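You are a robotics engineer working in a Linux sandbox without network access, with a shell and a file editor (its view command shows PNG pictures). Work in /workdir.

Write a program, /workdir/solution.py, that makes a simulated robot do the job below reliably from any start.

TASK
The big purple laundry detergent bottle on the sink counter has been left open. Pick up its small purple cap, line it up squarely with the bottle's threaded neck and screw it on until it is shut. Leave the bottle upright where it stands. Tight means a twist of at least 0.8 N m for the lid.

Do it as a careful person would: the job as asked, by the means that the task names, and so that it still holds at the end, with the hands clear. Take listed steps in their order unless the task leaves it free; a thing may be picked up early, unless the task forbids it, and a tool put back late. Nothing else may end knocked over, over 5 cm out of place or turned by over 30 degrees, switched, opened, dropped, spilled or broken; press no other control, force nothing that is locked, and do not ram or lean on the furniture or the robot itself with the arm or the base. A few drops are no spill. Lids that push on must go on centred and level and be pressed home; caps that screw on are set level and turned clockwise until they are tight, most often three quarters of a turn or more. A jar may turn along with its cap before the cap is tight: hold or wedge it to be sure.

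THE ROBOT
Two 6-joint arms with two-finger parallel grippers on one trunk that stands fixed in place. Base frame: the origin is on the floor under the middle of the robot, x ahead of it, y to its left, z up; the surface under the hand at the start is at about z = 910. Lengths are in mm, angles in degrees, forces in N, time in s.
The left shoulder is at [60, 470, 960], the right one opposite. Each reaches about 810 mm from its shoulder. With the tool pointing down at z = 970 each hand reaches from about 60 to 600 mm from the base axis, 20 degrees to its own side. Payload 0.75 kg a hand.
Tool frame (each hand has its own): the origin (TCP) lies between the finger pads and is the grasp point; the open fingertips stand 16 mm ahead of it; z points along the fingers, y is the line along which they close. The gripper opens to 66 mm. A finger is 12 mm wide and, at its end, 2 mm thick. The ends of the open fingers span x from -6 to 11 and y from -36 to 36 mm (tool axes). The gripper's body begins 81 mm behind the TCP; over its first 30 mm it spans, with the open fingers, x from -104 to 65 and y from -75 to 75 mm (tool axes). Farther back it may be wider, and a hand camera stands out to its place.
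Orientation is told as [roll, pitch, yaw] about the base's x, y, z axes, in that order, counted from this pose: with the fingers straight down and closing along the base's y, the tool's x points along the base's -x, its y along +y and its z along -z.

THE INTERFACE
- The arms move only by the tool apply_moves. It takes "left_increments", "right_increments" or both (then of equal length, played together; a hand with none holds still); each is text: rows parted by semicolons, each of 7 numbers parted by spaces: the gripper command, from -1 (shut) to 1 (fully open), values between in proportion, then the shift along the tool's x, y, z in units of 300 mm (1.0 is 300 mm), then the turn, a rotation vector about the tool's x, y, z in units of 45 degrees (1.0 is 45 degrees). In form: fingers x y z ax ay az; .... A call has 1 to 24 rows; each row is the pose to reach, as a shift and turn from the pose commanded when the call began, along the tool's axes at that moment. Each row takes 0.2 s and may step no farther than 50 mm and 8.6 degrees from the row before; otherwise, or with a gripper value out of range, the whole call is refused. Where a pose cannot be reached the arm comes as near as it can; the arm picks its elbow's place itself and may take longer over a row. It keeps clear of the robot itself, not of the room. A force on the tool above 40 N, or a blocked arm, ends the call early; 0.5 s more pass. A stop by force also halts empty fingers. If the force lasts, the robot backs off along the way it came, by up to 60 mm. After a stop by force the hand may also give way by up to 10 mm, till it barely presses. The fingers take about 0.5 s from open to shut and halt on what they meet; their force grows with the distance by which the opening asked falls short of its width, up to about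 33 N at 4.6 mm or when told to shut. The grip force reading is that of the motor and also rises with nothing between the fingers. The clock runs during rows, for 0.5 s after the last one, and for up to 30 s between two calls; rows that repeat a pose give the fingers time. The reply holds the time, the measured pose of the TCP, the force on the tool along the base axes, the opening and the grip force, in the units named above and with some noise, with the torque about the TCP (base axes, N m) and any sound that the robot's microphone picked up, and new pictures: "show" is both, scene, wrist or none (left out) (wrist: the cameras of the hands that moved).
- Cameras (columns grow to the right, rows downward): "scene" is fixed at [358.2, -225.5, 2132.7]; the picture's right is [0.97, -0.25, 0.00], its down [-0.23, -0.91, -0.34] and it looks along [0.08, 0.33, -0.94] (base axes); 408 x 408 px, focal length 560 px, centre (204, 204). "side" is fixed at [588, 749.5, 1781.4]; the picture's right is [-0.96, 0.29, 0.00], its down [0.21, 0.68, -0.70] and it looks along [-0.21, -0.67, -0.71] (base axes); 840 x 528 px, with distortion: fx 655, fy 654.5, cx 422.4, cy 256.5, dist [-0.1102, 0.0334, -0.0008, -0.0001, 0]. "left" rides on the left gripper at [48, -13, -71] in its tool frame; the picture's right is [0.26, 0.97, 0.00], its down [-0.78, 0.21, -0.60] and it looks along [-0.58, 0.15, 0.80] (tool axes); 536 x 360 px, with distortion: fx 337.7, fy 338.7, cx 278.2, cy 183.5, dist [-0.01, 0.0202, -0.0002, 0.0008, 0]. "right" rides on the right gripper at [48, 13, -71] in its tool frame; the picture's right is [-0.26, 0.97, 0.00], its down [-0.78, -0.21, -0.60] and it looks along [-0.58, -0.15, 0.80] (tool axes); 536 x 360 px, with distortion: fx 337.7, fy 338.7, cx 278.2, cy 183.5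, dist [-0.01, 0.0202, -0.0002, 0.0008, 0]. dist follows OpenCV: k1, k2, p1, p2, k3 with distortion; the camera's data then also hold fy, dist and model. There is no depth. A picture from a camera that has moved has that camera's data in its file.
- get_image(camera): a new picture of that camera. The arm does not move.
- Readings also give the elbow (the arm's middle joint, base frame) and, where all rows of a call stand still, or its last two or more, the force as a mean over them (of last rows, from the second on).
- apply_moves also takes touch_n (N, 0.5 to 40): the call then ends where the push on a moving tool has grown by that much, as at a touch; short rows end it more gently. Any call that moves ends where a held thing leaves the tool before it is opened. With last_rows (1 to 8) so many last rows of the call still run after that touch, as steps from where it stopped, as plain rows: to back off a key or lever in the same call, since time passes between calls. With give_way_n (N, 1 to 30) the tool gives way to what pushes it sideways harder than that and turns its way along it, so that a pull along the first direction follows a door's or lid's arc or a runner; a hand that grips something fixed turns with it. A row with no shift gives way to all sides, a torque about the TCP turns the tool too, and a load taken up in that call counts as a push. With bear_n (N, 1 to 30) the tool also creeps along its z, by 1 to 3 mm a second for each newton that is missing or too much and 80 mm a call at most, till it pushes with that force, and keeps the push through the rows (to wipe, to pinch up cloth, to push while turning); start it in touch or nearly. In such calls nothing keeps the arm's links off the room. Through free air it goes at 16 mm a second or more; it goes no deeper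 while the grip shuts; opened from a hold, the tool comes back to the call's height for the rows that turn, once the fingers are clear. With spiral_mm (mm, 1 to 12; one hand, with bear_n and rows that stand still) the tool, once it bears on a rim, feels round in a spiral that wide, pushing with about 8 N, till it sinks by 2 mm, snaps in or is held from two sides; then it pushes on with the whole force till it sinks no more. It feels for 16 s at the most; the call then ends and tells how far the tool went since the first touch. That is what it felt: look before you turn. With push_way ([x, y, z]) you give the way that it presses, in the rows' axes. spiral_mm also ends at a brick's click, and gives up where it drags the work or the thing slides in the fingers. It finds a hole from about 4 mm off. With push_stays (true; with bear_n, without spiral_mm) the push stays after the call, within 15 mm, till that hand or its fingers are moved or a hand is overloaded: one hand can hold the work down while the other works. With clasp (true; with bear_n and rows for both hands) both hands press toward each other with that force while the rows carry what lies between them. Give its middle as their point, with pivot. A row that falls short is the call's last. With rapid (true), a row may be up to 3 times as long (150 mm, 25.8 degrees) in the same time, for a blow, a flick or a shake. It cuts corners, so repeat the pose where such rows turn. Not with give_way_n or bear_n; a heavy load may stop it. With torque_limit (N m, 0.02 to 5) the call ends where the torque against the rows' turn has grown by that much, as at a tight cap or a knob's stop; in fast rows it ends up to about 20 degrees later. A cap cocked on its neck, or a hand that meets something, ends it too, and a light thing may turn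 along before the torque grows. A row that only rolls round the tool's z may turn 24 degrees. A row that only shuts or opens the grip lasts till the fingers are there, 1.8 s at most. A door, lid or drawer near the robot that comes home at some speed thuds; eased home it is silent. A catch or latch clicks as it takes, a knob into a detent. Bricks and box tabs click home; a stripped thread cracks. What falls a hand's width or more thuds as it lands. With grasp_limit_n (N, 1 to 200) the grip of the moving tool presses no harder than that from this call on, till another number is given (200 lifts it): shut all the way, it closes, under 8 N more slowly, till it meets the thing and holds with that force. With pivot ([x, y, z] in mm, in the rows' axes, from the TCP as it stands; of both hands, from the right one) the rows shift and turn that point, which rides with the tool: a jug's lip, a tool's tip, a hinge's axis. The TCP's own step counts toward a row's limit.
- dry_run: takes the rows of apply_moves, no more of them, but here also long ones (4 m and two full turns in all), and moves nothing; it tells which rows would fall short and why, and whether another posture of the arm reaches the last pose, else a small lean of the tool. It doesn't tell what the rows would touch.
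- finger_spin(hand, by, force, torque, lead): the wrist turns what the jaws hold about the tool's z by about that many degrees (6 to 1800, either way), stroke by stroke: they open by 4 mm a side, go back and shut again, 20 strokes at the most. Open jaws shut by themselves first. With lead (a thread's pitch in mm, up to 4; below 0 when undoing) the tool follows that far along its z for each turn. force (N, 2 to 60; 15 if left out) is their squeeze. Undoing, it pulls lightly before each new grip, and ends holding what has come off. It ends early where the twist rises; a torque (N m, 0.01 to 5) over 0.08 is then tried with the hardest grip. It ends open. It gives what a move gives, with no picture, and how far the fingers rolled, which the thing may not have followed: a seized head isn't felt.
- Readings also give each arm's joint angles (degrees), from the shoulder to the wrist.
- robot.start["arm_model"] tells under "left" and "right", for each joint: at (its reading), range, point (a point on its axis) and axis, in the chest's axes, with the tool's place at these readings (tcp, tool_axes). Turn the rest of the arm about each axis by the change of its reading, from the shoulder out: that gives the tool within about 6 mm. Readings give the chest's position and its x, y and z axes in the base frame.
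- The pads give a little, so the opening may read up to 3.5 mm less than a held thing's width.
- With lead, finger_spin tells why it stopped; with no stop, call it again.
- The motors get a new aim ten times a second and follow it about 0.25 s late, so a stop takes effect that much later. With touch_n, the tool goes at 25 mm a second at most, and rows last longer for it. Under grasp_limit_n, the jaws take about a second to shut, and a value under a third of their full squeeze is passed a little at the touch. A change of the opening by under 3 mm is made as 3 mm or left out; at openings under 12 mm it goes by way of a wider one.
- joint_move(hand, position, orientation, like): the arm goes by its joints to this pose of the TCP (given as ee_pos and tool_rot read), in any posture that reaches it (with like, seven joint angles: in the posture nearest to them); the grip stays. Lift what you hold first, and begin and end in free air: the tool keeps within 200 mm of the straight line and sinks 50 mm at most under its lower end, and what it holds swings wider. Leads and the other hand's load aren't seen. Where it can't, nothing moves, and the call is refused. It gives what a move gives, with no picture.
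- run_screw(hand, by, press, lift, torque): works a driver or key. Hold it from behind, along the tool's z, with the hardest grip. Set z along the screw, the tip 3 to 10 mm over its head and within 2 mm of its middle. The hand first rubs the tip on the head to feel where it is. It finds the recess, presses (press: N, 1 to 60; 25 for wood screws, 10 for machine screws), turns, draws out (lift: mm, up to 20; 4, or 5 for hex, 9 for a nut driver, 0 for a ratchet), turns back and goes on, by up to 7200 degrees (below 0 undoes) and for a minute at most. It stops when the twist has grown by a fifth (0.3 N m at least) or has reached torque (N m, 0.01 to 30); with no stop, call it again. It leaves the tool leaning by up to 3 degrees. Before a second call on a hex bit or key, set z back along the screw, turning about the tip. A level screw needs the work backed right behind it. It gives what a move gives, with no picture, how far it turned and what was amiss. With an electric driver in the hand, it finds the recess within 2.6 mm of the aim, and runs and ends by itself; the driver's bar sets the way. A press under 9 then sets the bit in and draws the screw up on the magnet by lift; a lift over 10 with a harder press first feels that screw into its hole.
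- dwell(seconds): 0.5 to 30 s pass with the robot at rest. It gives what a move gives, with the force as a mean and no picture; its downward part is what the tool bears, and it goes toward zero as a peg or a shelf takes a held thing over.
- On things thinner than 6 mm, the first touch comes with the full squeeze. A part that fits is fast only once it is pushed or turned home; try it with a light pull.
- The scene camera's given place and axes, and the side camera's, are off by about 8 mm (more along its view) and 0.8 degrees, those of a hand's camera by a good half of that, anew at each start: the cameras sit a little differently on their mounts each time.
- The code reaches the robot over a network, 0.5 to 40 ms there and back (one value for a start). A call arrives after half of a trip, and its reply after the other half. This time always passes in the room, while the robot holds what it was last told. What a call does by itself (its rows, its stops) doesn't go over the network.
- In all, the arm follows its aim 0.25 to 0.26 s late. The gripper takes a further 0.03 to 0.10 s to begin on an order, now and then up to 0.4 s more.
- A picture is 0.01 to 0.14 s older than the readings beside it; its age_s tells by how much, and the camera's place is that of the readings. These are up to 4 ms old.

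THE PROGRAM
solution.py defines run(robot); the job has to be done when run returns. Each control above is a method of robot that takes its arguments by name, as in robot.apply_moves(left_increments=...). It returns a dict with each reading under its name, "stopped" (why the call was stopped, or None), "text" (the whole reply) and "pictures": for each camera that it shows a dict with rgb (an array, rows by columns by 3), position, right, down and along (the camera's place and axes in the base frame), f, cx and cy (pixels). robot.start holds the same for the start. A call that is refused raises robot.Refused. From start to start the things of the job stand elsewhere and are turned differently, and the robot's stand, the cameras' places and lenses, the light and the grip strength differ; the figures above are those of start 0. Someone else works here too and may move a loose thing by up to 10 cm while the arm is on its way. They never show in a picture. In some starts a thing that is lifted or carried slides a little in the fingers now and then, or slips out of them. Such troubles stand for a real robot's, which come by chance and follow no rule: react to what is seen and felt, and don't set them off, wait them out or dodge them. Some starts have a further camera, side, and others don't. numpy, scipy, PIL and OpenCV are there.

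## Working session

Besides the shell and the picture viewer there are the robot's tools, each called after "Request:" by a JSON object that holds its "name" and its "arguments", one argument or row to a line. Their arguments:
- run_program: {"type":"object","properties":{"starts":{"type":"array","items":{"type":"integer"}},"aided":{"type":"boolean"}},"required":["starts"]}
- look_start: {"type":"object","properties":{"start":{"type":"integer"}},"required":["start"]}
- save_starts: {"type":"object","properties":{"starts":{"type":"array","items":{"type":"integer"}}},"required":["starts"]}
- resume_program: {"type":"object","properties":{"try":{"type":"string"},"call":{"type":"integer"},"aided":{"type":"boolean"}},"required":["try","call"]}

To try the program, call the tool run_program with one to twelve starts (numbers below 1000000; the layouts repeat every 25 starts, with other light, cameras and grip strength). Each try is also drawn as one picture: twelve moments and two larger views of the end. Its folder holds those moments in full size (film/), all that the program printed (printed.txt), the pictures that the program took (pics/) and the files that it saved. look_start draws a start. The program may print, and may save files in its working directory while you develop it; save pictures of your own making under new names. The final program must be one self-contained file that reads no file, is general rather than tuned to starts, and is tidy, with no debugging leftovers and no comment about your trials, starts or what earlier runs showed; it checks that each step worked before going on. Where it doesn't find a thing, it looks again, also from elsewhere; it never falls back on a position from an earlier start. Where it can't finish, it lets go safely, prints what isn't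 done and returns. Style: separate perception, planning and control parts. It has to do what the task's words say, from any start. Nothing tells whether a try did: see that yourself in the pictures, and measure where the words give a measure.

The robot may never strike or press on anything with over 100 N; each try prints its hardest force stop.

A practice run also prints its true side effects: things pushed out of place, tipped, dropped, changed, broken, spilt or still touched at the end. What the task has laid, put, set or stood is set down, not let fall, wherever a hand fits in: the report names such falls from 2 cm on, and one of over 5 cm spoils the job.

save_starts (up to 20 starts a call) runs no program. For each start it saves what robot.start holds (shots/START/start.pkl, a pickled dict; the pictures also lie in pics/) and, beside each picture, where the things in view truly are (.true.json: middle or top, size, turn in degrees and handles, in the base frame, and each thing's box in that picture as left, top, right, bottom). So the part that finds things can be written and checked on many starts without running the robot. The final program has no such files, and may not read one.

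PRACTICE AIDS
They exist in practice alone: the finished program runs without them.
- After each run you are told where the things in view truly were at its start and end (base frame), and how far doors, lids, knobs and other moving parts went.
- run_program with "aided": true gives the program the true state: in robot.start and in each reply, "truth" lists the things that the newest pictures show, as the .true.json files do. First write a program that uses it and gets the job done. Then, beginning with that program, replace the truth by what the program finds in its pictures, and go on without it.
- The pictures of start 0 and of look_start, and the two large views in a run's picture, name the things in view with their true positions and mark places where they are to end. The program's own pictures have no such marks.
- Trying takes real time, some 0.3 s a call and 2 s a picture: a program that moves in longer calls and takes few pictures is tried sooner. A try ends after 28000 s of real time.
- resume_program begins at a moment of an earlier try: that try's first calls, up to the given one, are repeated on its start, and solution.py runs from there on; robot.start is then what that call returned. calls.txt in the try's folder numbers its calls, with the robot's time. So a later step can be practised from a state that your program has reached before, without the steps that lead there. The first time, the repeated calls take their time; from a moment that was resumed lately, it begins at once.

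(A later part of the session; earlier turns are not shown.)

```bash
cd /workdir; ls; ls dev dev/src; wc -l dev/src/*
```

```text
dev
pics
runs
shots
solution.py
start0
dev:
__pycache__
bt.py
bt2.pkl
bt2.py
build.sh
capfit.py
capfit2.py
clear.py
core.py
exp_handover1.py
exp_hook.py
exp_seat.py
fingerfit.py
fingerfit2.py
fingergeo.py
hk.sh
hover.py
kf.py
kin1.pkl
kin1.py
kin2.py
kin3.py
lagfit.py
lat.pkl
lat.py
lat2.py
lat3.py
lib.py
ls.py
m0.png
m1.png
mont.py
mont2.py
o.sh
rec.py
sheet.py
showfit.py
sol.py
spy.py
src
src_v1
strokes.py
sum.sh
t1.py
t2.py
t3.py
t4.py
t5.py
t6.py
t7.py
t_survey.py

dev/src:
1_head.py
2_perception.py
3_planning.py
4_arm.py
5_job.py
  110 dev/src/1_head.py
  323 dev/src/2_perception.py
  124 dev/src/3_planning.py
  186 dev/src/4_arm.py
  436 dev/src/5_job.py
 1179 total
```

```bash
cd /workdir; cat dev/src/1_head.py dev/src/2_perception.py
```

```text
"""Screw the purple cap onto the open detergent bottle.

The right hand picks the cap up and passes it to the left hand, which sets it on the neck and turns it
stroke by stroke. The bottle slides easily, so for the tight twist the right hand holds it by its handle;
afterwards the bottle is put back as it stood. Lengths are in mm, angles in degrees.
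"""
from dataclasses import dataclass, field
from itertools import cycle

import cv2
import numpy as np
from scipy.ndimage import distance_transform_edt, map_coordinates
from scipy.spatial.transform import Rotation

COUNTER = 910.0
CAP_RADIUS, CAP_HEIGHT = 29.0, 40.0
NECK_RADIUS = 25.9
# Heights over the bottle's foot: the rim that shows, the top of the thread, the top of the seated cap.
RIM_HEIGHT, THREAD_TOP, SEATED_TOP = 252.0, 283.0, 289.0
SEAT_DEPTH = THREAD_TOP + CAP_HEIGHT - SEATED_TOP
BOTTLE_RADIUS, HANDLE_OFFSET, HANDLE_HEIGHT, HANDLE_RADIUS = 83.0, 66.5, 165.0, 11.0
# Outlines of round things as (depth under the top, radius).
CAP_RINGS = ((0.0, 27.0), (1.5, 28.6), (CAP_HEIGHT, 28.7))
SEATED_RINGS = CAP_RINGS[:2] + ((30.0, 28.6),)
NECK_RINGS = ((0.0, NECK_RADIUS), (7.0, NECK_RADIUS))
# Oval sections of the body as (height, middle, half length, half width, cut); x runs toward the handle.
BODY_SECTIONS = ((252, 0, 26, 26, 26), (244, 0, 26, 26, 26), (232, -1, 32, 30, 31), (224, -5, 40, 32, 32),
                 (212, -5, 57, 36, 24), (197, 0, 78, 43, 22), (187, 0, 82, 46, 22), (122, 0, 82, 46, 22),
                 (114, 0, 82, 46, 78), (102, 0, 82.5, 46, 83), (0, 0, 82.5, 46, 83))
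HANDLE_LINE = ((28, 213), (52, 208), (64, 198), (HANDLE_OFFSET, 187), (HANDLE_OFFSET, 117))


# ---------------------------------------------------------------------------------------------- geometry

UP = np.array([0.0, 0.0, 1.0])
LEVEL = np.array([1.0, 1.0, 0.0])
FINGERS_DOWN = np.diag([-1.0, 1.0, -1.0])


def norm(v):
    return np.linalg.norm(v, axis=-1)


def unit(v):
    return v / norm(v)[..., None]


def wrap(angle):
    return (angle + 180) % 360 - 180


def turn(vector):
    """Rotation matrix of a rotation vector."""
    return Rotation.from_rotvec(vector, degrees=True).as_matrix()


def turn_vector(matrix):
    return Rotation.from_matrix(matrix).as_rotvec(degrees=True)


def direction(heading):
    return np.array([np.cos(np.radians(heading)), np.sin(np.radians(heading)), 0.0])


def heading_of(v):
    return np.degrees(np.arctan2(v[1], v[0]))


def slant(heading, dip):
    """Tool axes with level jaws, the fingers along heading and dip degrees below the horizon."""
    return turn(UP * heading) @ turn([0.0, dip - 90.0, 0.0]) @ FINGERS_DOWN


def tilt_onto(a, b):
    """The least turn that takes the unit vector a to b."""
    normal = np.cross(a, b)
    return turn(np.degrees(np.arctan2(norm(normal), a @ b)) * normal / max(norm(normal), 1e-9))


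def circle(centre, axis, radius, count=72):
    a = unit(np.cross(axis, [1.0, 0.0, 0.0] if abs(axis[0]) < 0.9 else [0.0, 1.0, 0.0]))
    t = np.linspace(0, 2 * np.pi, count, endpoint=False)[:, None]
    return centre + radius * (np.cos(t) * a + np.sin(t) * np.cross(axis, a))


@dataclass
class Cylinder:
    """A round thing: the middle of its top, its axis, and the share of its outline that was seen."""
    top: np.ndarray
    axis: np.ndarray = field(default_factory=UP.copy)
    seen: float = 0.0

    @property
    def mouth(self):
        """The middle of a cap's open end."""
        return self.top - CAP_HEIGHT * self.axis


@dataclass
class Bottle:
    """The middle of the bottle's foot, the heading of its handle, and how well its shape was matched."""
    foot: np.ndarray
    yaw: float = 0.0
    match: float = 0.0

    @property
    def handle(self):
        return self.foot + HANDLE_OFFSET * direction(self.yaw) + HANDLE_HEIGHT * UP


# -------------------------------------------------------------------------------------------- perception

class View:
    """A picture with its lens, placed at origin; the rows of axes are right, down and along."""

    def __init__(self, picture, white=(1.0, 1.0, 1.0)):
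        self.rgb = picture["rgb"]
        self.lens = np.array([[picture["f"], 0, picture["cx"]],
                              [0, picture.get("fy", picture["f"]), picture["cy"]], [0, 0, 1.0]])
        self.dist = np.array(picture.get("dist", np.zeros(5)), float)
        self.origin = np.array(picture["position"], float)
        self.axes = Rotation.from_matrix([picture["right"], picture["down"], picture["along"]]).as_matrix()
        r, g, b = cv2.GaussianBlur((self.rgb / white).astype(np.float32), (0, 0), 0.8).transpose(2, 0, 1)
        self.bright = np.maximum(np.maximum(r, g), b)
        self.foreign = g - 0.5 * b + 0.25 * r
        self.warmth = (np.minimum(r, 1.5 * g) - b - 2 * np.maximum(g - r, 0)) / (r + b + 1)
        self.purple = (b - g > 0.2 * b + 4) & (r - g > 0.06 * b) & (b > 0.85 * r)
        self.dark = (self.bright < 70) & ~self.purple

    def project(self, points):
        c = (np.asarray(points) - self.origin) @ self.axes.T
        n = c[..., :2] / np.maximum(c[..., 2:], 1.0)
        x, y = n[..., 0], n[..., 1]
        k1, k2, p1, p2, k3 = self.dist
        s = np.minimum(x * x + y * y, 1.5)
        radial = 1 + s * (k1 + s * (k2 + s * k3))
        u = x * radial + 2 * p1 * x * y + p2 * (s + 2 * x * x)
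        v = y * radial + p1 * (s + 2 * y * y) + 2 * p2 * x * y
        return np.stack([u, v], -1) * np.diag(self.lens)[:2] + self.lens[:2, 2]

    def rays(self, pixels):
        n = cv2.undistortPoints(np.asarray(pixels, float).reshape(-1, 1, 2), self.lens, self.dist)[:, 0]
        return unit(np.c_[n, np.ones(len(n))] @ self.axes)

    def inside(self, pixels, margin=3):
        return ((pixels >= margin) & (pixels <= np.array(self.rgb.shape[1::-1]) - 1 - margin)).all(-1)


def white_of(view):
    """The colour cast of a picture that shows mostly the white wall."""
    colour = np.median(view.rgb[view.bright >= np.percentile(view.bright, 75)], 0) + 1
    return np.clip(colour / colour[1], 0.85, 1.15)


def sample(image, pixels):
    return map_coordinates(image.astype(np.float32, copy=False), [pixels[..., 1], pixels[..., 0]],
                           order=1, mode="nearest")


def find_edges(image, pixels, normals, reach):
    """Place and height of the steepest rise of the image along each normal."""
    steps = np.arange(-reach - 1, reach + 1.01, 0.5)
    values = sample(image, pixels[:, None] + steps[:, None] * normals[:, None])
    rise, steps = values[:, 4:] - values[:, :-4], steps[2:-2]
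    peak = rise.max(1, keepdims=True)
    near = abs(steps - steps[rise.argmax(1)][:, None]) <= 3
    weight = np.clip(rise - 0.6 * peak, 0, None) * near + 1e-9
    return pixels + normals * ((weight * steps).sum(1) / weight.sum(1))[:, None], peak[:, 0]


def robust_step(jacobian, residual, scale, offset, spread):
    """Gauss-Newton step with soft outlier weights and a prior of the given spread."""
    weight = 1 / (1 + (residual / scale) ** 2) ** 2
    prior = 1 / np.asarray(spread, float) ** 2
    hessian = jacobian.T @ (jacobian * weight[:, None]) + np.diag(prior)
    return -np.linalg.solve(hessian, jacobian.T @ (weight * residual) + prior * offset), hessian


def finger_outline(side, gap):
    """Points on the edges of one fingertip (tool frame), and a point a little further along each edge."""
    y = side * gap / 2
    low, high = np.array([7.0, y, 16.4]), np.array([-2.55, y, 16.35])
    edges = [(low, high, np.linspace(0.3, 0.7, 8)),
             (low + [0.6, side, 0], np.array([13.6, y + side * 14.4, -14.0]), np.linspace(0.1, 0.8, 12)),
             (high, np.array([-7.5, y, -14.0]), np.linspace(0.1, 0.8, 12))]
    return [np.vstack([a + (t[:, None] + d) * (b - a) for a, b, t in edges]) for d in (0.0, 0.01)]


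def fit_mount(view, origin, axes, gap):
    """True place and axes of a hand camera in the tool frame, from the outlines of the open fingers."""
    outlines = [finger_outline(side, gap) for side in (-1, 1)]
    points, ahead = (np.vstack(part) for part in zip(*outlines))
    middles = np.c_[np.full(len(points), 3.0), np.sign(points[:, 1]) * gap / 2, np.zeros(len(points))]

    def edges_at(x):
        view.origin, view.axes = origin + x[:3], axes @ turn(x[3:]).T
        pixels = view.project(points)
        normals = unit(view.project(ahead) - pixels)[:, ::-1] * [1, -1]
        return pixels, normals * np.sign(((pixels - view.project(middles)) * normals).sum(1))[:, None]

    soft = np.minimum(cv2.GaussianBlur(view.bright, (0, 0), 2), 130)
    normals = edges_at(np.zeros(6))[1]
    shifts = np.mgrid[-14:15:1.5, -12:13:1.5, -14:15:1.5].reshape(3, -1).T
    pixels = view.project(points - shifts[:, None])
    contrast = (sample(soft, pixels + 4 * normals) - sample(soft, pixels - 4 * normals)).mean(1)
    x = np.r_[shifts[contrast.argmax()], 0.0, 0.0, 0.0]
    for reach in (8, 8, 6, 4, 4, 3, 3):
        pixels, normals = edges_at(x)
        found, rise = find_edges(view.bright, pixels, normals, reach)
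        residual = ((pixels - found) * normals).sum(1)
        jacobian = np.array([((edges_at(x + d)[0] - pixels) * normals).sum(1) / 0.01 for d in np.eye(6) * 0.01]).T
        use = (rise > 10) & view.inside(found)
        x = x + robust_step(jacobian[use], residual[use], reach / 2, x, [4] * 3 + [0.15] * 3)[0]
    edges_at(x)
    return view.origin, view.axes, np.mean(use & (abs(residual) < 1.5))


def level_correction(view, spread=3.0):
    """Turn that brings the room's straight edges in the picture onto the base axes, and its covariance."""
    found = cv2.createLineSegmentDetector().detect(cv2.cvtColor(view.rgb, cv2.COLOR_RGB2GRAY))[0]
    ends = np.zeros((0, 2, 2)) if found is None else found.reshape(-1, 2, 2)
    near = cv2.dilate((view.purple | (cv2.medianBlur(view.rgb.max(2), 9) < 60)).astype(np.uint8), np.ones((7, 7)))
    length = norm(ends[:, 0] - ends[:, 1])
    keep = (length > 14) & (sample(near, ends.mean(1)) < 0.5)
    if keep.sum() < 4:
        return np.zeros(3), np.eye(3) * spread ** 2
    a, b, length = view.rays(ends[keep, 0]), view.rays(ends[keep, 1]), length[keep]
    planes, middles, rows = unit(np.cross(a, b)), unit(a + b), np.arange(len(a))
    trust = np.sqrt(np.minimum(length, 60) ** 1.5 / 300) / 0.5
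    x = np.zeros(3)
    for scale in (6, 4, 3, 2, 1.5, 1, 1, 0.8, 0.8, 0.8):
        normals = planes @ turn(x).T
        lever = np.sqrt(np.clip(1 - (middles @ turn(x).T) ** 2, 0.05, 1))
        axis = abs(normals / lever).argmin(1)
        gain = trust / lever[rows, axis]
        step, hessian = robust_step(np.cross(normals, np.eye(3)[axis]) * gain[:, None],
                                    np.degrees(normals[rows, axis]) * gain, scale * trust, x, [spread] * 3)
        x = x + step
    return x, np.linalg.inv(hessian)


def ring_points(top, axis, rings):
    return np.vstack([circle(top - depth * axis, axis, radius) for depth, radius in rings])


def outline_of(corners, rings, count=120):
    """Weights that turn a round thing's projected corners into even points on its outline, and the normals.

    The lower edge belongs to the outline only for the loose cap. The neck's short sides get extra points.
    """
    a = cv2.convexHull(corners.astype(np.float32), returnPoints=False)[:, 0]
    b = np.roll(a, -1)
    if rings is not CAP_RINGS:
        keep = np.minimum(a, b) < len(corners) - len(corners) // len(rings)
        a, b = a[keep], b[keep]
    length = norm(corners[b] - corners[a])
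    if rings is NECK_RINGS:
        length = length * np.where(np.maximum(a, b) >= len(corners) // 2, 4, 1)
    along = np.linspace(0, length.sum(), count + 2)[1:-1]
    edge = np.searchsorted(np.cumsum(length), along)
    share = (np.cumsum(length)[edge] - along) / length[edge]
    weights = np.zeros((count, len(corners)))
    weights[np.arange(count), a[edge]], weights[np.arange(count), b[edge]] = share, 1 - share
    normals = unit(corners[b[edge]] - corners[a[edge]])[:, ::-1] * [1, -1]
    outward = np.sign(((weights @ corners - corners.mean(0)) * normals).sum(1))
    return weights, normals * outward[:, None]


def search_cylinder(view, guess, rings, span):
    """The place within span of the guess where the outline best parts purple from the rest."""
    corners = view.project(ring_points(guess.top, guess.axis, rings))
    weights, normals = outline_of(corners, rings, 60)
    middle, distance = view.project(guess.top), norm(guess.top - view.origin)
    per_mm = view.lens[0, 0] / distance
    steps = np.arange(-span, span + 0.1, 1.5) * per_mm
    shifts = np.stack(np.meshgrid(steps, steps), -1).reshape(-1, 2)
    band = max(1.5, 1.8 * per_mm) * normals
    best = -np.inf, guess.top
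    for farther in np.linspace(-1, 1, 7) * min(span, 0.25 * distance):
        pixels = middle + (weights @ corners - middle) * distance / (distance + farther) + shifts[:, None]
        contrast = (sample(view.purple, pixels - band) - sample(view.purple, pixels + band)) * view.inside(pixels)
        score = contrast.mean(1) - 0.05 * np.hypot(norm(shifts) / per_mm, farther) / span
        if score.max() > best[0]:
            best = score.max(), view.origin + (distance + farther) * view.rays(middle + shifts[score.argmax()])[0]
    return Cylinder(best[1], guess.axis)


def fit_cylinder(view, guess, rings, tilt_spread=0.01, spread=20.0):
    """Fit a purple round thing's outline to the picture's edges, from a close guess."""
    def corners_at(x):
        return view.project(ring_points(guess.top + x[:3], unit(guess.axis + np.r_[np.radians(x[3:]), 0]), rings))

    x = np.zeros(5)
    per_mm = view.lens[0, 0] / norm(guess.top - view.origin)
    for reach in np.geomspace(max(3 * per_mm, 3), 3, 6).tolist() + [3, 3]:
        weights, normals = outline_of(corners_at(x), rings)
        pixels = weights @ corners_at(x)
        found, rise = find_edges(view.foreign, pixels, normals, reach)
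        within = np.max([sample(view.purple, found - depth * normals) for depth in (3, 2 * per_mm, 4 * per_mm)], 0)
        use = view.inside(found, 4) & (rise > 12) & (within > 0.5) & (sample(view.purple, found + 4 * normals) < 0.5)
        if use.sum() < 10:
            return Cylinder(guess.top, guess.axis)
        residual = ((pixels - found) * normals).sum(1)[use]
        jacobian = np.array([((weights @ corners_at(x + d) - pixels) * normals).sum(1)[use] / 0.01
                             for d in np.eye(5) * 0.01]).T
        x = x + robust_step(jacobian, residual, reach / 2, x, [spread] * 3 + [tilt_spread] * 2)[0]
    return Cylinder(guess.top + x[:3], unit(guess.axis + np.r_[np.radians(x[3:]), 0]),
                    np.sum(abs(residual) < 1.5) / len(pixels))


def locate_cylinder(view, guess, rings, span, tilt_spread=0.01):
    if (guess.top - view.origin) @ view.axes[2] < 40:
        return Cylinder(guess.top, guess.axis)
    return fit_cylinder(view, search_cylinder(view, guess, rings, span), rings, tilt_spread)


def bottle_parts():
    """The bottle as convex clouds of points; the last one is the seated cap."""
    t = np.linspace(0, 2 * np.pi, 24, endpoint=False)
    body = [np.c_[np.minimum(middle + length * np.cos(t), cut), width * np.sin(t), np.full(24, height)]
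            for height, middle, length, width, cut in BODY_SECTIONS]
    ball = np.vstack([circle(np.zeros(3), axis, HANDLE_RADIUS, 8) for axis in np.eye(3)])
    handle = [ball + [x, 0, z] for x, z in HANDLE_LINE]
    cap = [circle(UP * (SEATED_TOP - depth), UP, CAP_RADIUS, 24) for depth in (0, CAP_HEIGHT)]
    return np.array([np.vstack(pair) for chain in (body, handle, cap) for pair in zip(chain, chain[1:])])


BOTTLE_PARTS = bottle_parts()


def silhouette(view, foot, yaw, capped=False):
    parts = (BOTTLE_PARTS if capped else BOTTLE_PARTS[:-1]) @ turn(UP * yaw).T + foot
    mask = np.zeros(view.purple.shape, np.uint8)
    for pixels in np.round(np.clip(view.project(parts), -2000, 2000) * 8).astype(np.int32):
        cv2.fillConvexPoly(mask, cv2.convexHull(pixels), 1, cv2.LINE_8, 3)
    return mask


def climb(score, x, steps):
    """Walk uphill by the given steps, either way; gives the score and the place."""
    best, better = score(x), True
    while better:
        better = False
        for step in np.vstack([steps, -steps]):
            value = score(x + step)
            if value > best:
                best, x, better = value, x + step, True
    return best, x


def fit_bottle(views, foot, yaws, capped=False):
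    """The yaw whose silhouette best covers the purple in all views, and the place seen in the first.

    Each view may see the bottle at a place of its own. What the dark arms hide counts for nothing.
    """
    scores, feet = np.zeros((len(views), len(yaws))), np.zeros((len(views), len(yaws), 3))
    for k, view in enumerate(views):
        weight = np.where(view.purple, 1.0, np.where(view.dark, 0.0, -0.6)).astype(np.float32)
        ahead = heading_of(foot - view.origin)
        steps = np.array([direction(ahead + 90), 2 * direction(ahead), UP])
        steps = steps[:2] if view.origin[2] > COUNTER + 600 else steps
        area, x = max(1, silhouette(view, foot, 0.0, capped).sum()), foot
        for i, yaw in enumerate(yaws):
            for size in (8, 4, 2, 1) if i == 0 else (2, 1):
                scores[k, i], x = climb(lambda p: weight[silhouette(view, p, yaw, capped) > 0].sum() / area,
                                        x, size * steps)
            feet[k, i] = x
    best = scores.sum(0).argmax()
    covered = silhouette(views[0], feet[0, best], yaws[best], capped) > 0
    match = (covered & views[0].purple).sum() / max(1, (covered & ~views[0].dark).sum())
    return Bottle(feet[0, best], wrap(yaws[best]), match)


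def purple_patches(view, mask, height):
    """Area and place of each patch of the mask if it lay at that height, the largest first."""
    mask = cv2.morphologyEx(mask.astype(np.uint8), cv2.MORPH_OPEN, np.ones((3, 3)))
    stats, middles = cv2.connectedComponentsWithStats(mask)[2:]
    patches = []
    for area, middle in zip(stats[1:, cv2.CC_STAT_AREA], middles[1:]):
        ray = view.rays(middle)[0]
        if ray[2] < -0.1:
            distance = (height - view.origin[2]) / ray[2]
            patches.append((area * (distance / view.lens[0, 0]) ** 2, view.origin + distance * ray))
    return sorted(patches, key=lambda patch: -patch[0])


def find_bottle(view):
    """The open bottle anywhere in the picture, or None."""
    patches = purple_patches(view, view.purple, COUNTER + 150)
    if not patches or patches[0][0] < 4000:
        return None
    bottle = fit_bottle([view], patches[0][1] - 150 * UP, np.arange(0, 360, 15))
    return bottle if bottle.match > 0.4 else None


def find_cap(view, bottle, guesses=()):
    """The cap standing on the counter, anywhere in the picture or near one of the guesses, or None."""
    taken = cv2.dilate(silhouette(view, bottle.foot, bottle.yaw), np.ones((5, 5))) > 0
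    places = [place + UP * CAP_HEIGHT / 2 for mask in (view.purple, view.purple & ~taken)
              for area, place in purple_patches(view, mask, COUNTER + CAP_HEIGHT / 2) if 900 < area < 7000]
    best = Cylinder(np.zeros(3))
    for place in [*guesses, *places[:6]]:
        cap = locate_cylinder(view, Cylinder(place), CAP_RINGS, 25)
        if cap.seen > best.seen:
            best = cap
        if best.seen > 0.7:
            break
    if best.seen < 0.35:
        return None
    sight = best.top - view.origin
    if norm(sight) > 400:
        best.top = view.origin + sight * (COUNTER + CAP_HEIGHT - view.origin[2]) / sight[2]
    return best


def clutter_around(view, bottle):
    """Points on the counter round the bottle where something other than bare wood is seen.

    What the bottle or a white cupboard hides is taken to be like the nearest point in sight.
    """
    points = bottle.foot + np.stack(np.meshgrid(*[np.arange(-240.0, 241, 5)] * 2, [0.0]), -1)[:, :, 0]
    pixels = view.project(points)
    taken = cv2.dilate(silhouette(view, bottle.foot, bottle.yaw) | view.purple, np.ones((9, 9)))
    hidden = (sample(taken, pixels) > 0) | ~view.inside(pixels)
    if hidden.all():
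        return np.zeros((0, 3))
    warmth, bright = sample(view.warmth, pixels), sample(view.bright, pixels)
    bare = warmth >= 0.6 * np.percentile(warmth[~hidden], 75)
    hidden |= ~bare & (bright > 0.95 * np.median(bright[bare]))
    nearest = distance_transform_edt(hidden, return_distances=False, return_indices=True)
    return points[~bare[tuple(nearest)]]
```

```bash
cd /workdir; cat dev/src/3_planning.py dev/src/4_arm.py
```

```text
# ---------------------------------------------------------------------------------------------- planning

class Linkage:
    """Kinematics of one arm. A planar arm keeps its forearm unrolled, so its hand heads away from the shoulder."""
    ELBOW, ROLL, LEAST_BEND = 2, 3, 21.0

    def __init__(self, start, hand, planar):
        model, chest = start["arm_model"][hand], np.array(start["chest position"])
        self.joints = [i for i, axis in enumerate(model["axis"]) if np.any(axis)]
        self.planar = planar
        self.zero = np.array(model["at"])[self.joints]
        self.points = np.array(model["point"])[self.joints] + chest
        self.axes = unit(np.array(model["axis"])[self.joints])
        self.tcp = np.array(model["tcp"]) + chest
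        self.tool = Rotation.from_matrix(np.transpose(model["tool_axes"])).as_matrix()
        self.shoulder = self.points[1]
        self.hand = norm(self.tcp - self.points[4])
        length = norm(self.points[2] - self.points[1]) + norm(self.points[4] - self.points[2])
        self.reach = length * np.cos(np.radians(self.LEAST_BEND / 2))

    def forward(self, angles):
        """The tool's position and axes, and their rates per degree of each joint."""
        rotation, shift, axes, points = np.eye(3), np.zeros(3), [], []
        for axis, point, step in zip(self.axes, self.points, turn(self.axes * (angles - self.zero)[:, None])):
            axes.append(rotation @ axis)
            points.append(rotation @ point + shift)
            rotation, shift = rotation @ step, shift + rotation @ (point - step @ point)
        position = rotation @ self.tcp + shift
        rates = np.c_[np.radians(np.cross(axes, position - np.array(points))), axes].T
        return position, rotation @ self.tool, rates

    def inverse(self, position, axes, seed, offsets=0.0, exact=False):
        """Joint readings near the seed that give this pose when the joints are off by offsets."""
        angles = np.array(seed, float)
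        for _ in range(30):
            p, r, rates = self.forward(angles + offsets)
            miss = np.r_[position - p, turn_vector(axes @ r.T)]
            if self.planar and not exact:
                angles[self.ROLL], rates[:, self.ROLL], rates[5], miss[5] = 0, 0, 0, 0
            step = np.linalg.solve(rates.T @ rates + 0.01 * np.eye(6), rates.T @ miss)
            if not exact and angles[self.ELBOW] + step[self.ELBOW] < self.LEAST_BEND:
                bend = self.LEAST_BEND - angles[self.ELBOW]
                miss, rates[:, self.ELBOW] = miss - bend * rates[:, self.ELBOW], 0
                rates[3:], miss[3:] = 10 * rates[3:], 10 * miss[3:]
                step = np.linalg.solve(rates.T @ rates + 0.01 * np.eye(6), rates.T @ miss)
                step[self.ELBOW] = bend
            angles += step / max(1, abs(step).max() / 10)
            if abs(step).max() < 0.005:
                break
        return angles

    def heading(self, point):
        return heading_of(point - self.shoulder)

    def distance(self, point):
        return norm((point - self.shoulder) * LEVEL)

    def slack(self, position, axes):
        """How far the wrist is from the end of its reach."""
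        return self.reach - norm(position - self.hand * axes[:, 2] - self.shoulder)

    def facing(self, point, dip, back=0.0):
        """The pose that heads from the shoulder to the point and stays back short of it."""
        return point - back * direction(self.heading(point)), slant(self.heading(point), dip)


def rest_pose(links, swing=0.0):
    """Over the counter's front, clear of everything and facing the wall."""
    position = links.shoulder * [0, 0.85, 0] + [400.0, 0.0, COUNTER + 320]
    return position, slant(links.heading(position) + swing, 35)


def watch_pose(links, foot):
    """From here the right hand's camera has the whole bottle between and under the fingers."""
    aside = 30 * direction(links.heading(foot) + 90)
    return links.facing(foot + aside + UP * 215, 44, 260)


def picking_dip(links, top):
    """The steepest that the hand can come down on the cap, which leaves the most room for the other hand."""
    return next((dip for dip in range(56, 30, -1) if links.slack(*links.facing(top, dip)) > 12), 30)


def peering_place(camera, held, axes, neck, distance):
    """Where the hand has to be for its camera to see the neck, from that distance, just under the held cap."""
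    edge = (circle(held.mouth, held.axis, CAP_RADIUS) - camera) @ axes.T
    slope = (edge[:, 2] / norm(edge * LEVEL)).min() - 0.045
    return neck - distance * (unit(edge.mean(0) * LEVEL) + slope * UP) - axes @ camera


def screwing_dip(links, foot):
    """The farther the bottle, the flatter the hand has to lie."""
    return np.interp(links.distance(foot), [500, 670], [28, 15])


def widest_swing(links, position, dip):
    """How far the hand can swing to either side about the cap."""
    heading = links.heading(position)
    return next((s for s in range(35, 15, -1) if links.slack(position, slant(heading + s, dip)) > 8), 15)


def holding_dip(links, handle):
    """Hand and forearm nearly in line are stiffest against a sideways push."""
    return np.interp(links.distance(handle), [620, 760], [10, 0])


def turning_shift(links, foot, clutter, farthest=45):
    """The short shift after which the bottle turns freely and its handle comes within the arm's reach.

    The clutter is given relative to the foot.
    """
    clutter = clutter[norm(clutter * LEVEL) < BOTTLE_RADIUS + 15 + farthest] * LEVEL
    shifts = np.stack(np.meshgrid(*[np.arange(-farthest, farthest + 1, 3.0)] * 2, [0.0]), -1).reshape(-1, 3)
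    shifts = shifts[norm(shifts) <= farthest]
    touched = np.clip(BOTTLE_RADIUS + 15 - norm(clutter - shifts[:, None]), 0, None).sum(1)
    beyond = np.clip(links.distance(foot + shifts) - HANDLE_OFFSET - 765, 0, None)
    return shifts[np.argmin(np.sqrt(touched) + 0.2 * beyond ** 2 + 0.1 * norm(shifts))]


def handle_angle(links, bottle):
    """How far the bottle has to turn clockwise for its handle to face the arm."""
    return wrap(bottle.yaw - links.heading(bottle.foot) - 180)


# ----------------------------------------------------------------------------------------------- control

class Trouble(Exception):
    """A step did not work."""


def nominal_mount(picture, position, axes):
    """A hand camera's given place and axes in the tool frame."""
    view = View(picture)
    return axes.T @ (view.origin - position), view.axes @ axes


class Arm:
    """One arm, driven by its joints.

    The joints truly stand a little off their readings; these offsets are learnt from the room's straight edges
    in the hand's pictures. They also stick short of their command; that lag is learnt for either way.
    """
    DEAD_BAND = np.array([0.04, 0.05, 0.07, 0.2, 0.12, 0.2])

    def __init__(self, robot, readings, hand, planar=False):
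        self.robot, self.readings, self.hand = robot, readings, hand
        self.links = Linkage(robot.start, hand, planar)
        self.mount = nominal_mount(robot.start["pictures"][hand], *self.read_pose())
        self.white = np.ones(3)
        self.offsets, self.doubt = np.zeros(9), np.diag([1.5] * 6 + [0.5] * 3) ** 2
        self.lag = np.array([[-0.1, -1.8, -0.7, -0.3, -0.6, -0.2], [0.1, 0.45, 0.4, 0.3, 0.2, 0.2]])
        self.rising = np.ones(6, int)
        self.grip, self.held = 1.0, Cylinder(np.zeros(3))
        self.goal = self.aim = self.angles()

    def reading(self, name):
        return np.array(self.readings[f"{self.hand}_{name}"], float)

    def read_pose(self):
        axes = Rotation.from_euler("xyz", self.reading("tool_rot"), degrees=True).as_matrix() @ FINGERS_DOWN
        return self.reading("ee_pos"), axes

    def angles(self):
        """The joint angles, refined by the finer reading of the tool's pose."""
        return self.links.inverse(*self.read_pose(), self.reading("joint angles")[self.links.joints], exact=True)

    def pose(self, angles=None):
        """Where the tool truly is, or would be at these joint readings."""
        position, axes, _ = self.links.forward((self.angles() if angles is None else angles) + self.offsets[:6])
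        return position, axes @ turn(self.offsets[6:])

    def gap(self):
        return float(self.reading("finger_gap"))

    def holds_cap(self):
        return self.grip < 0 and 2 * CAP_RADIUS - 8 < self.gap() < 2 * CAP_RADIUS + 2

    def note_cap(self, cap):
        """Remember how the cap sits in the hand."""
        position, axes = self.pose()
        self.held = Cylinder(axes.T @ (cap.top - position), axes.T @ cap.axis)

    def cap(self):
        """Where the cap in the hand is now."""
        position, axes = self.pose()
        return Cylinder(position + axes @ self.held.top, axes @ self.held.axis)

    def sync(self):
        """Make the present pose the commanded one."""
        self.goal = self.aim = self.angles()
        try:
            self.readings.update(self.robot.joint_move(hand=self.hand, position=self.reading("ee_pos").tolist(),
                                                       orientation=self.reading("tool_rot").tolist()))
        except self.robot.Refused:
            pass

    def command(self, aims, **options):
        """Send joint commands as rows; tells whether they all ran."""
        rows = []
        for a, b in zip([self.aim, *aims], aims):
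            (p, r, _), (q, s, _) = self.links.forward(a), self.links.forward(b)
            count = 1 + int(max(norm(q - p) / 40, norm(turn_vector(s @ r.T)) / 7))
            rows += [a + (b - a) * k / count for k in range(1, count + 1)]
        for first in range(0, len(rows), 24):
            origin, axes, _ = self.links.forward(self.aim)
            part = rows[first:first + 24]
            numbers = [[self.grip, *((p - origin) @ axes / 300), *(turn_vector(axes.T @ r) / 45)]
                       for p, r, _ in map(self.links.forward, part)]
            text = "; ".join(" ".join(f"{v:.5f}" for v in row) for row in numbers)
            reply = self.robot.apply_moves(**{self.hand + "_increments": text}, **options)
            self.readings.update(reply)
            self.aim = part[-1]
            if reply["stopped"]:
                self.goal = self.aim = self.angles()
                return False
            if "out of reach" in reply["text"]:
                self.sync()
                return False
        return True

    def _lag_scale(self, angles):
        """The shoulder sticks the more, the farther out the wrist is."""
        position, axes, _ = self.links.forward(angles)
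        return np.array([1, self.links.distance(position - self.links.hand * axes[:, 2]) / 450, 1, 1, 1, 1])

    def drive(self, path, loaded=False, hold=2):
        """Run through joint readings. Unless the hand is loaded, learn the lags from where the joints stop."""
        last = self.goal if loaded else self.angles()
        aims, asked, each = [], np.zeros(6, bool), np.arange(6)
        for angles in path:
            moved = abs(angles - last) > self.DEAD_BAND
            self.rising = np.where(moved, angles > last, self.rising)
            last, asked = np.where(moved, angles, last), asked | moved
            aims.append(np.where(asked, angles + self.lag[self.rising, each] * self._lag_scale(angles), self.aim))
        self.goal = path[-1]
        if not self.command(aims + aims[-1:] * hold):
            return False
        if not loaded:
            lag = np.clip((self.aim - self.angles()) / self._lag_scale(self.goal), -3.5, 3.5)
            self.lag[self.rising, each] += 0.5 * asked * (lag - self.lag[self.rising, each])
        return True

    def follow(self, poses, **options):
        path = [self.goal]
        for position, axes in poses:
            path.append(self.links.inverse(position, axes @ turn(self.offsets[6:]).T, path[-1], self.offsets[:6]))
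        return self.drive(path[1:], **options)

    def move(self, position, axes=None, step=22.0, **options):
        """Go in a straight line, by step a row."""
        start, start_axes = self.pose(self.goal)
        change = np.zeros(3) if axes is None else turn_vector(axes @ start_axes.T)
        count = 1 + int(max(norm(position - start) / step, norm(change) / 5))
        return self.follow([(start + (position - start) * s, turn(change * s) @ start_axes)
                            for s in np.arange(1, count + 1) / count], **options)

    def go(self, position, axes=None, step=22.0, within=1.5):
        """Move through free air and close in on the pose; its height may be twice as far off as the rest."""
        for _ in range(3):
            if self.move(position, axes, step):
                break
        for _ in range(5):
            if norm((self.pose(self.goal)[0] - self.pose()[0]) * [1, 1, 0.5]) < within:
                break
            self.drive([self.goal])
        if norm(position - self.pose()[0]) > 2 * within + 15:
            raise Trouble(f"the {self.hand} hand did not get to its place")

    def relax(self):
        """Stop pushing: ask for the pose that the hand is in."""
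        self.goal = self.angles()
        self.command([self.goal + self.lag.mean(0) * self._lag_scale(self.goal)] * 2)

    def set_grip(self, grip):
        self.grip = grip
        for _ in range(2):
            if self.command([self.aim]):
                break

    def _picture(self):
        self.command([self.aim], show="wrist")
        return View(self.readings["pictures"][self.hand], self.white)

    def _place(self, view):
        position, axes = self.pose()
        view.origin, view.axes = position + axes @ self.mount[0], self.mount[1] @ axes.T
        return view

    def look(self):
        """A picture from the hand's camera; the room's edges in it refine the joint offsets."""
        view = self._place(self._picture())
        correction, noise = level_correction(view)
        _, axes, rates = self.links.forward(self.angles() + self.offsets[:6])
        rates = np.c_[rates[3:], axes]
        self.doubt = self.doubt + np.eye(9) * 0.05 ** 2
        inverse = np.linalg.inv(rates @ self.doubt @ rates.T + noise)
        if np.trace(noise) < 1 and correction @ inverse @ correction < 40:
            gain = self.doubt @ rates.T @ inverse
            self.offsets, self.doubt = self.offsets + gain @ correction, self.doubt - gain @ rates @ self.doubt
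        return self._place(view)

    def calibrate(self):
        """Find how the camera sits on the hand and its colour cast; tells whether the fingers showed."""
        view = self._picture()
        *mount, seen = fit_mount(view, *self.mount, self.gap())
        if seen > 0.6:
            self.mount, self.white = mount, white_of(view)
        return seen > 0.6
```

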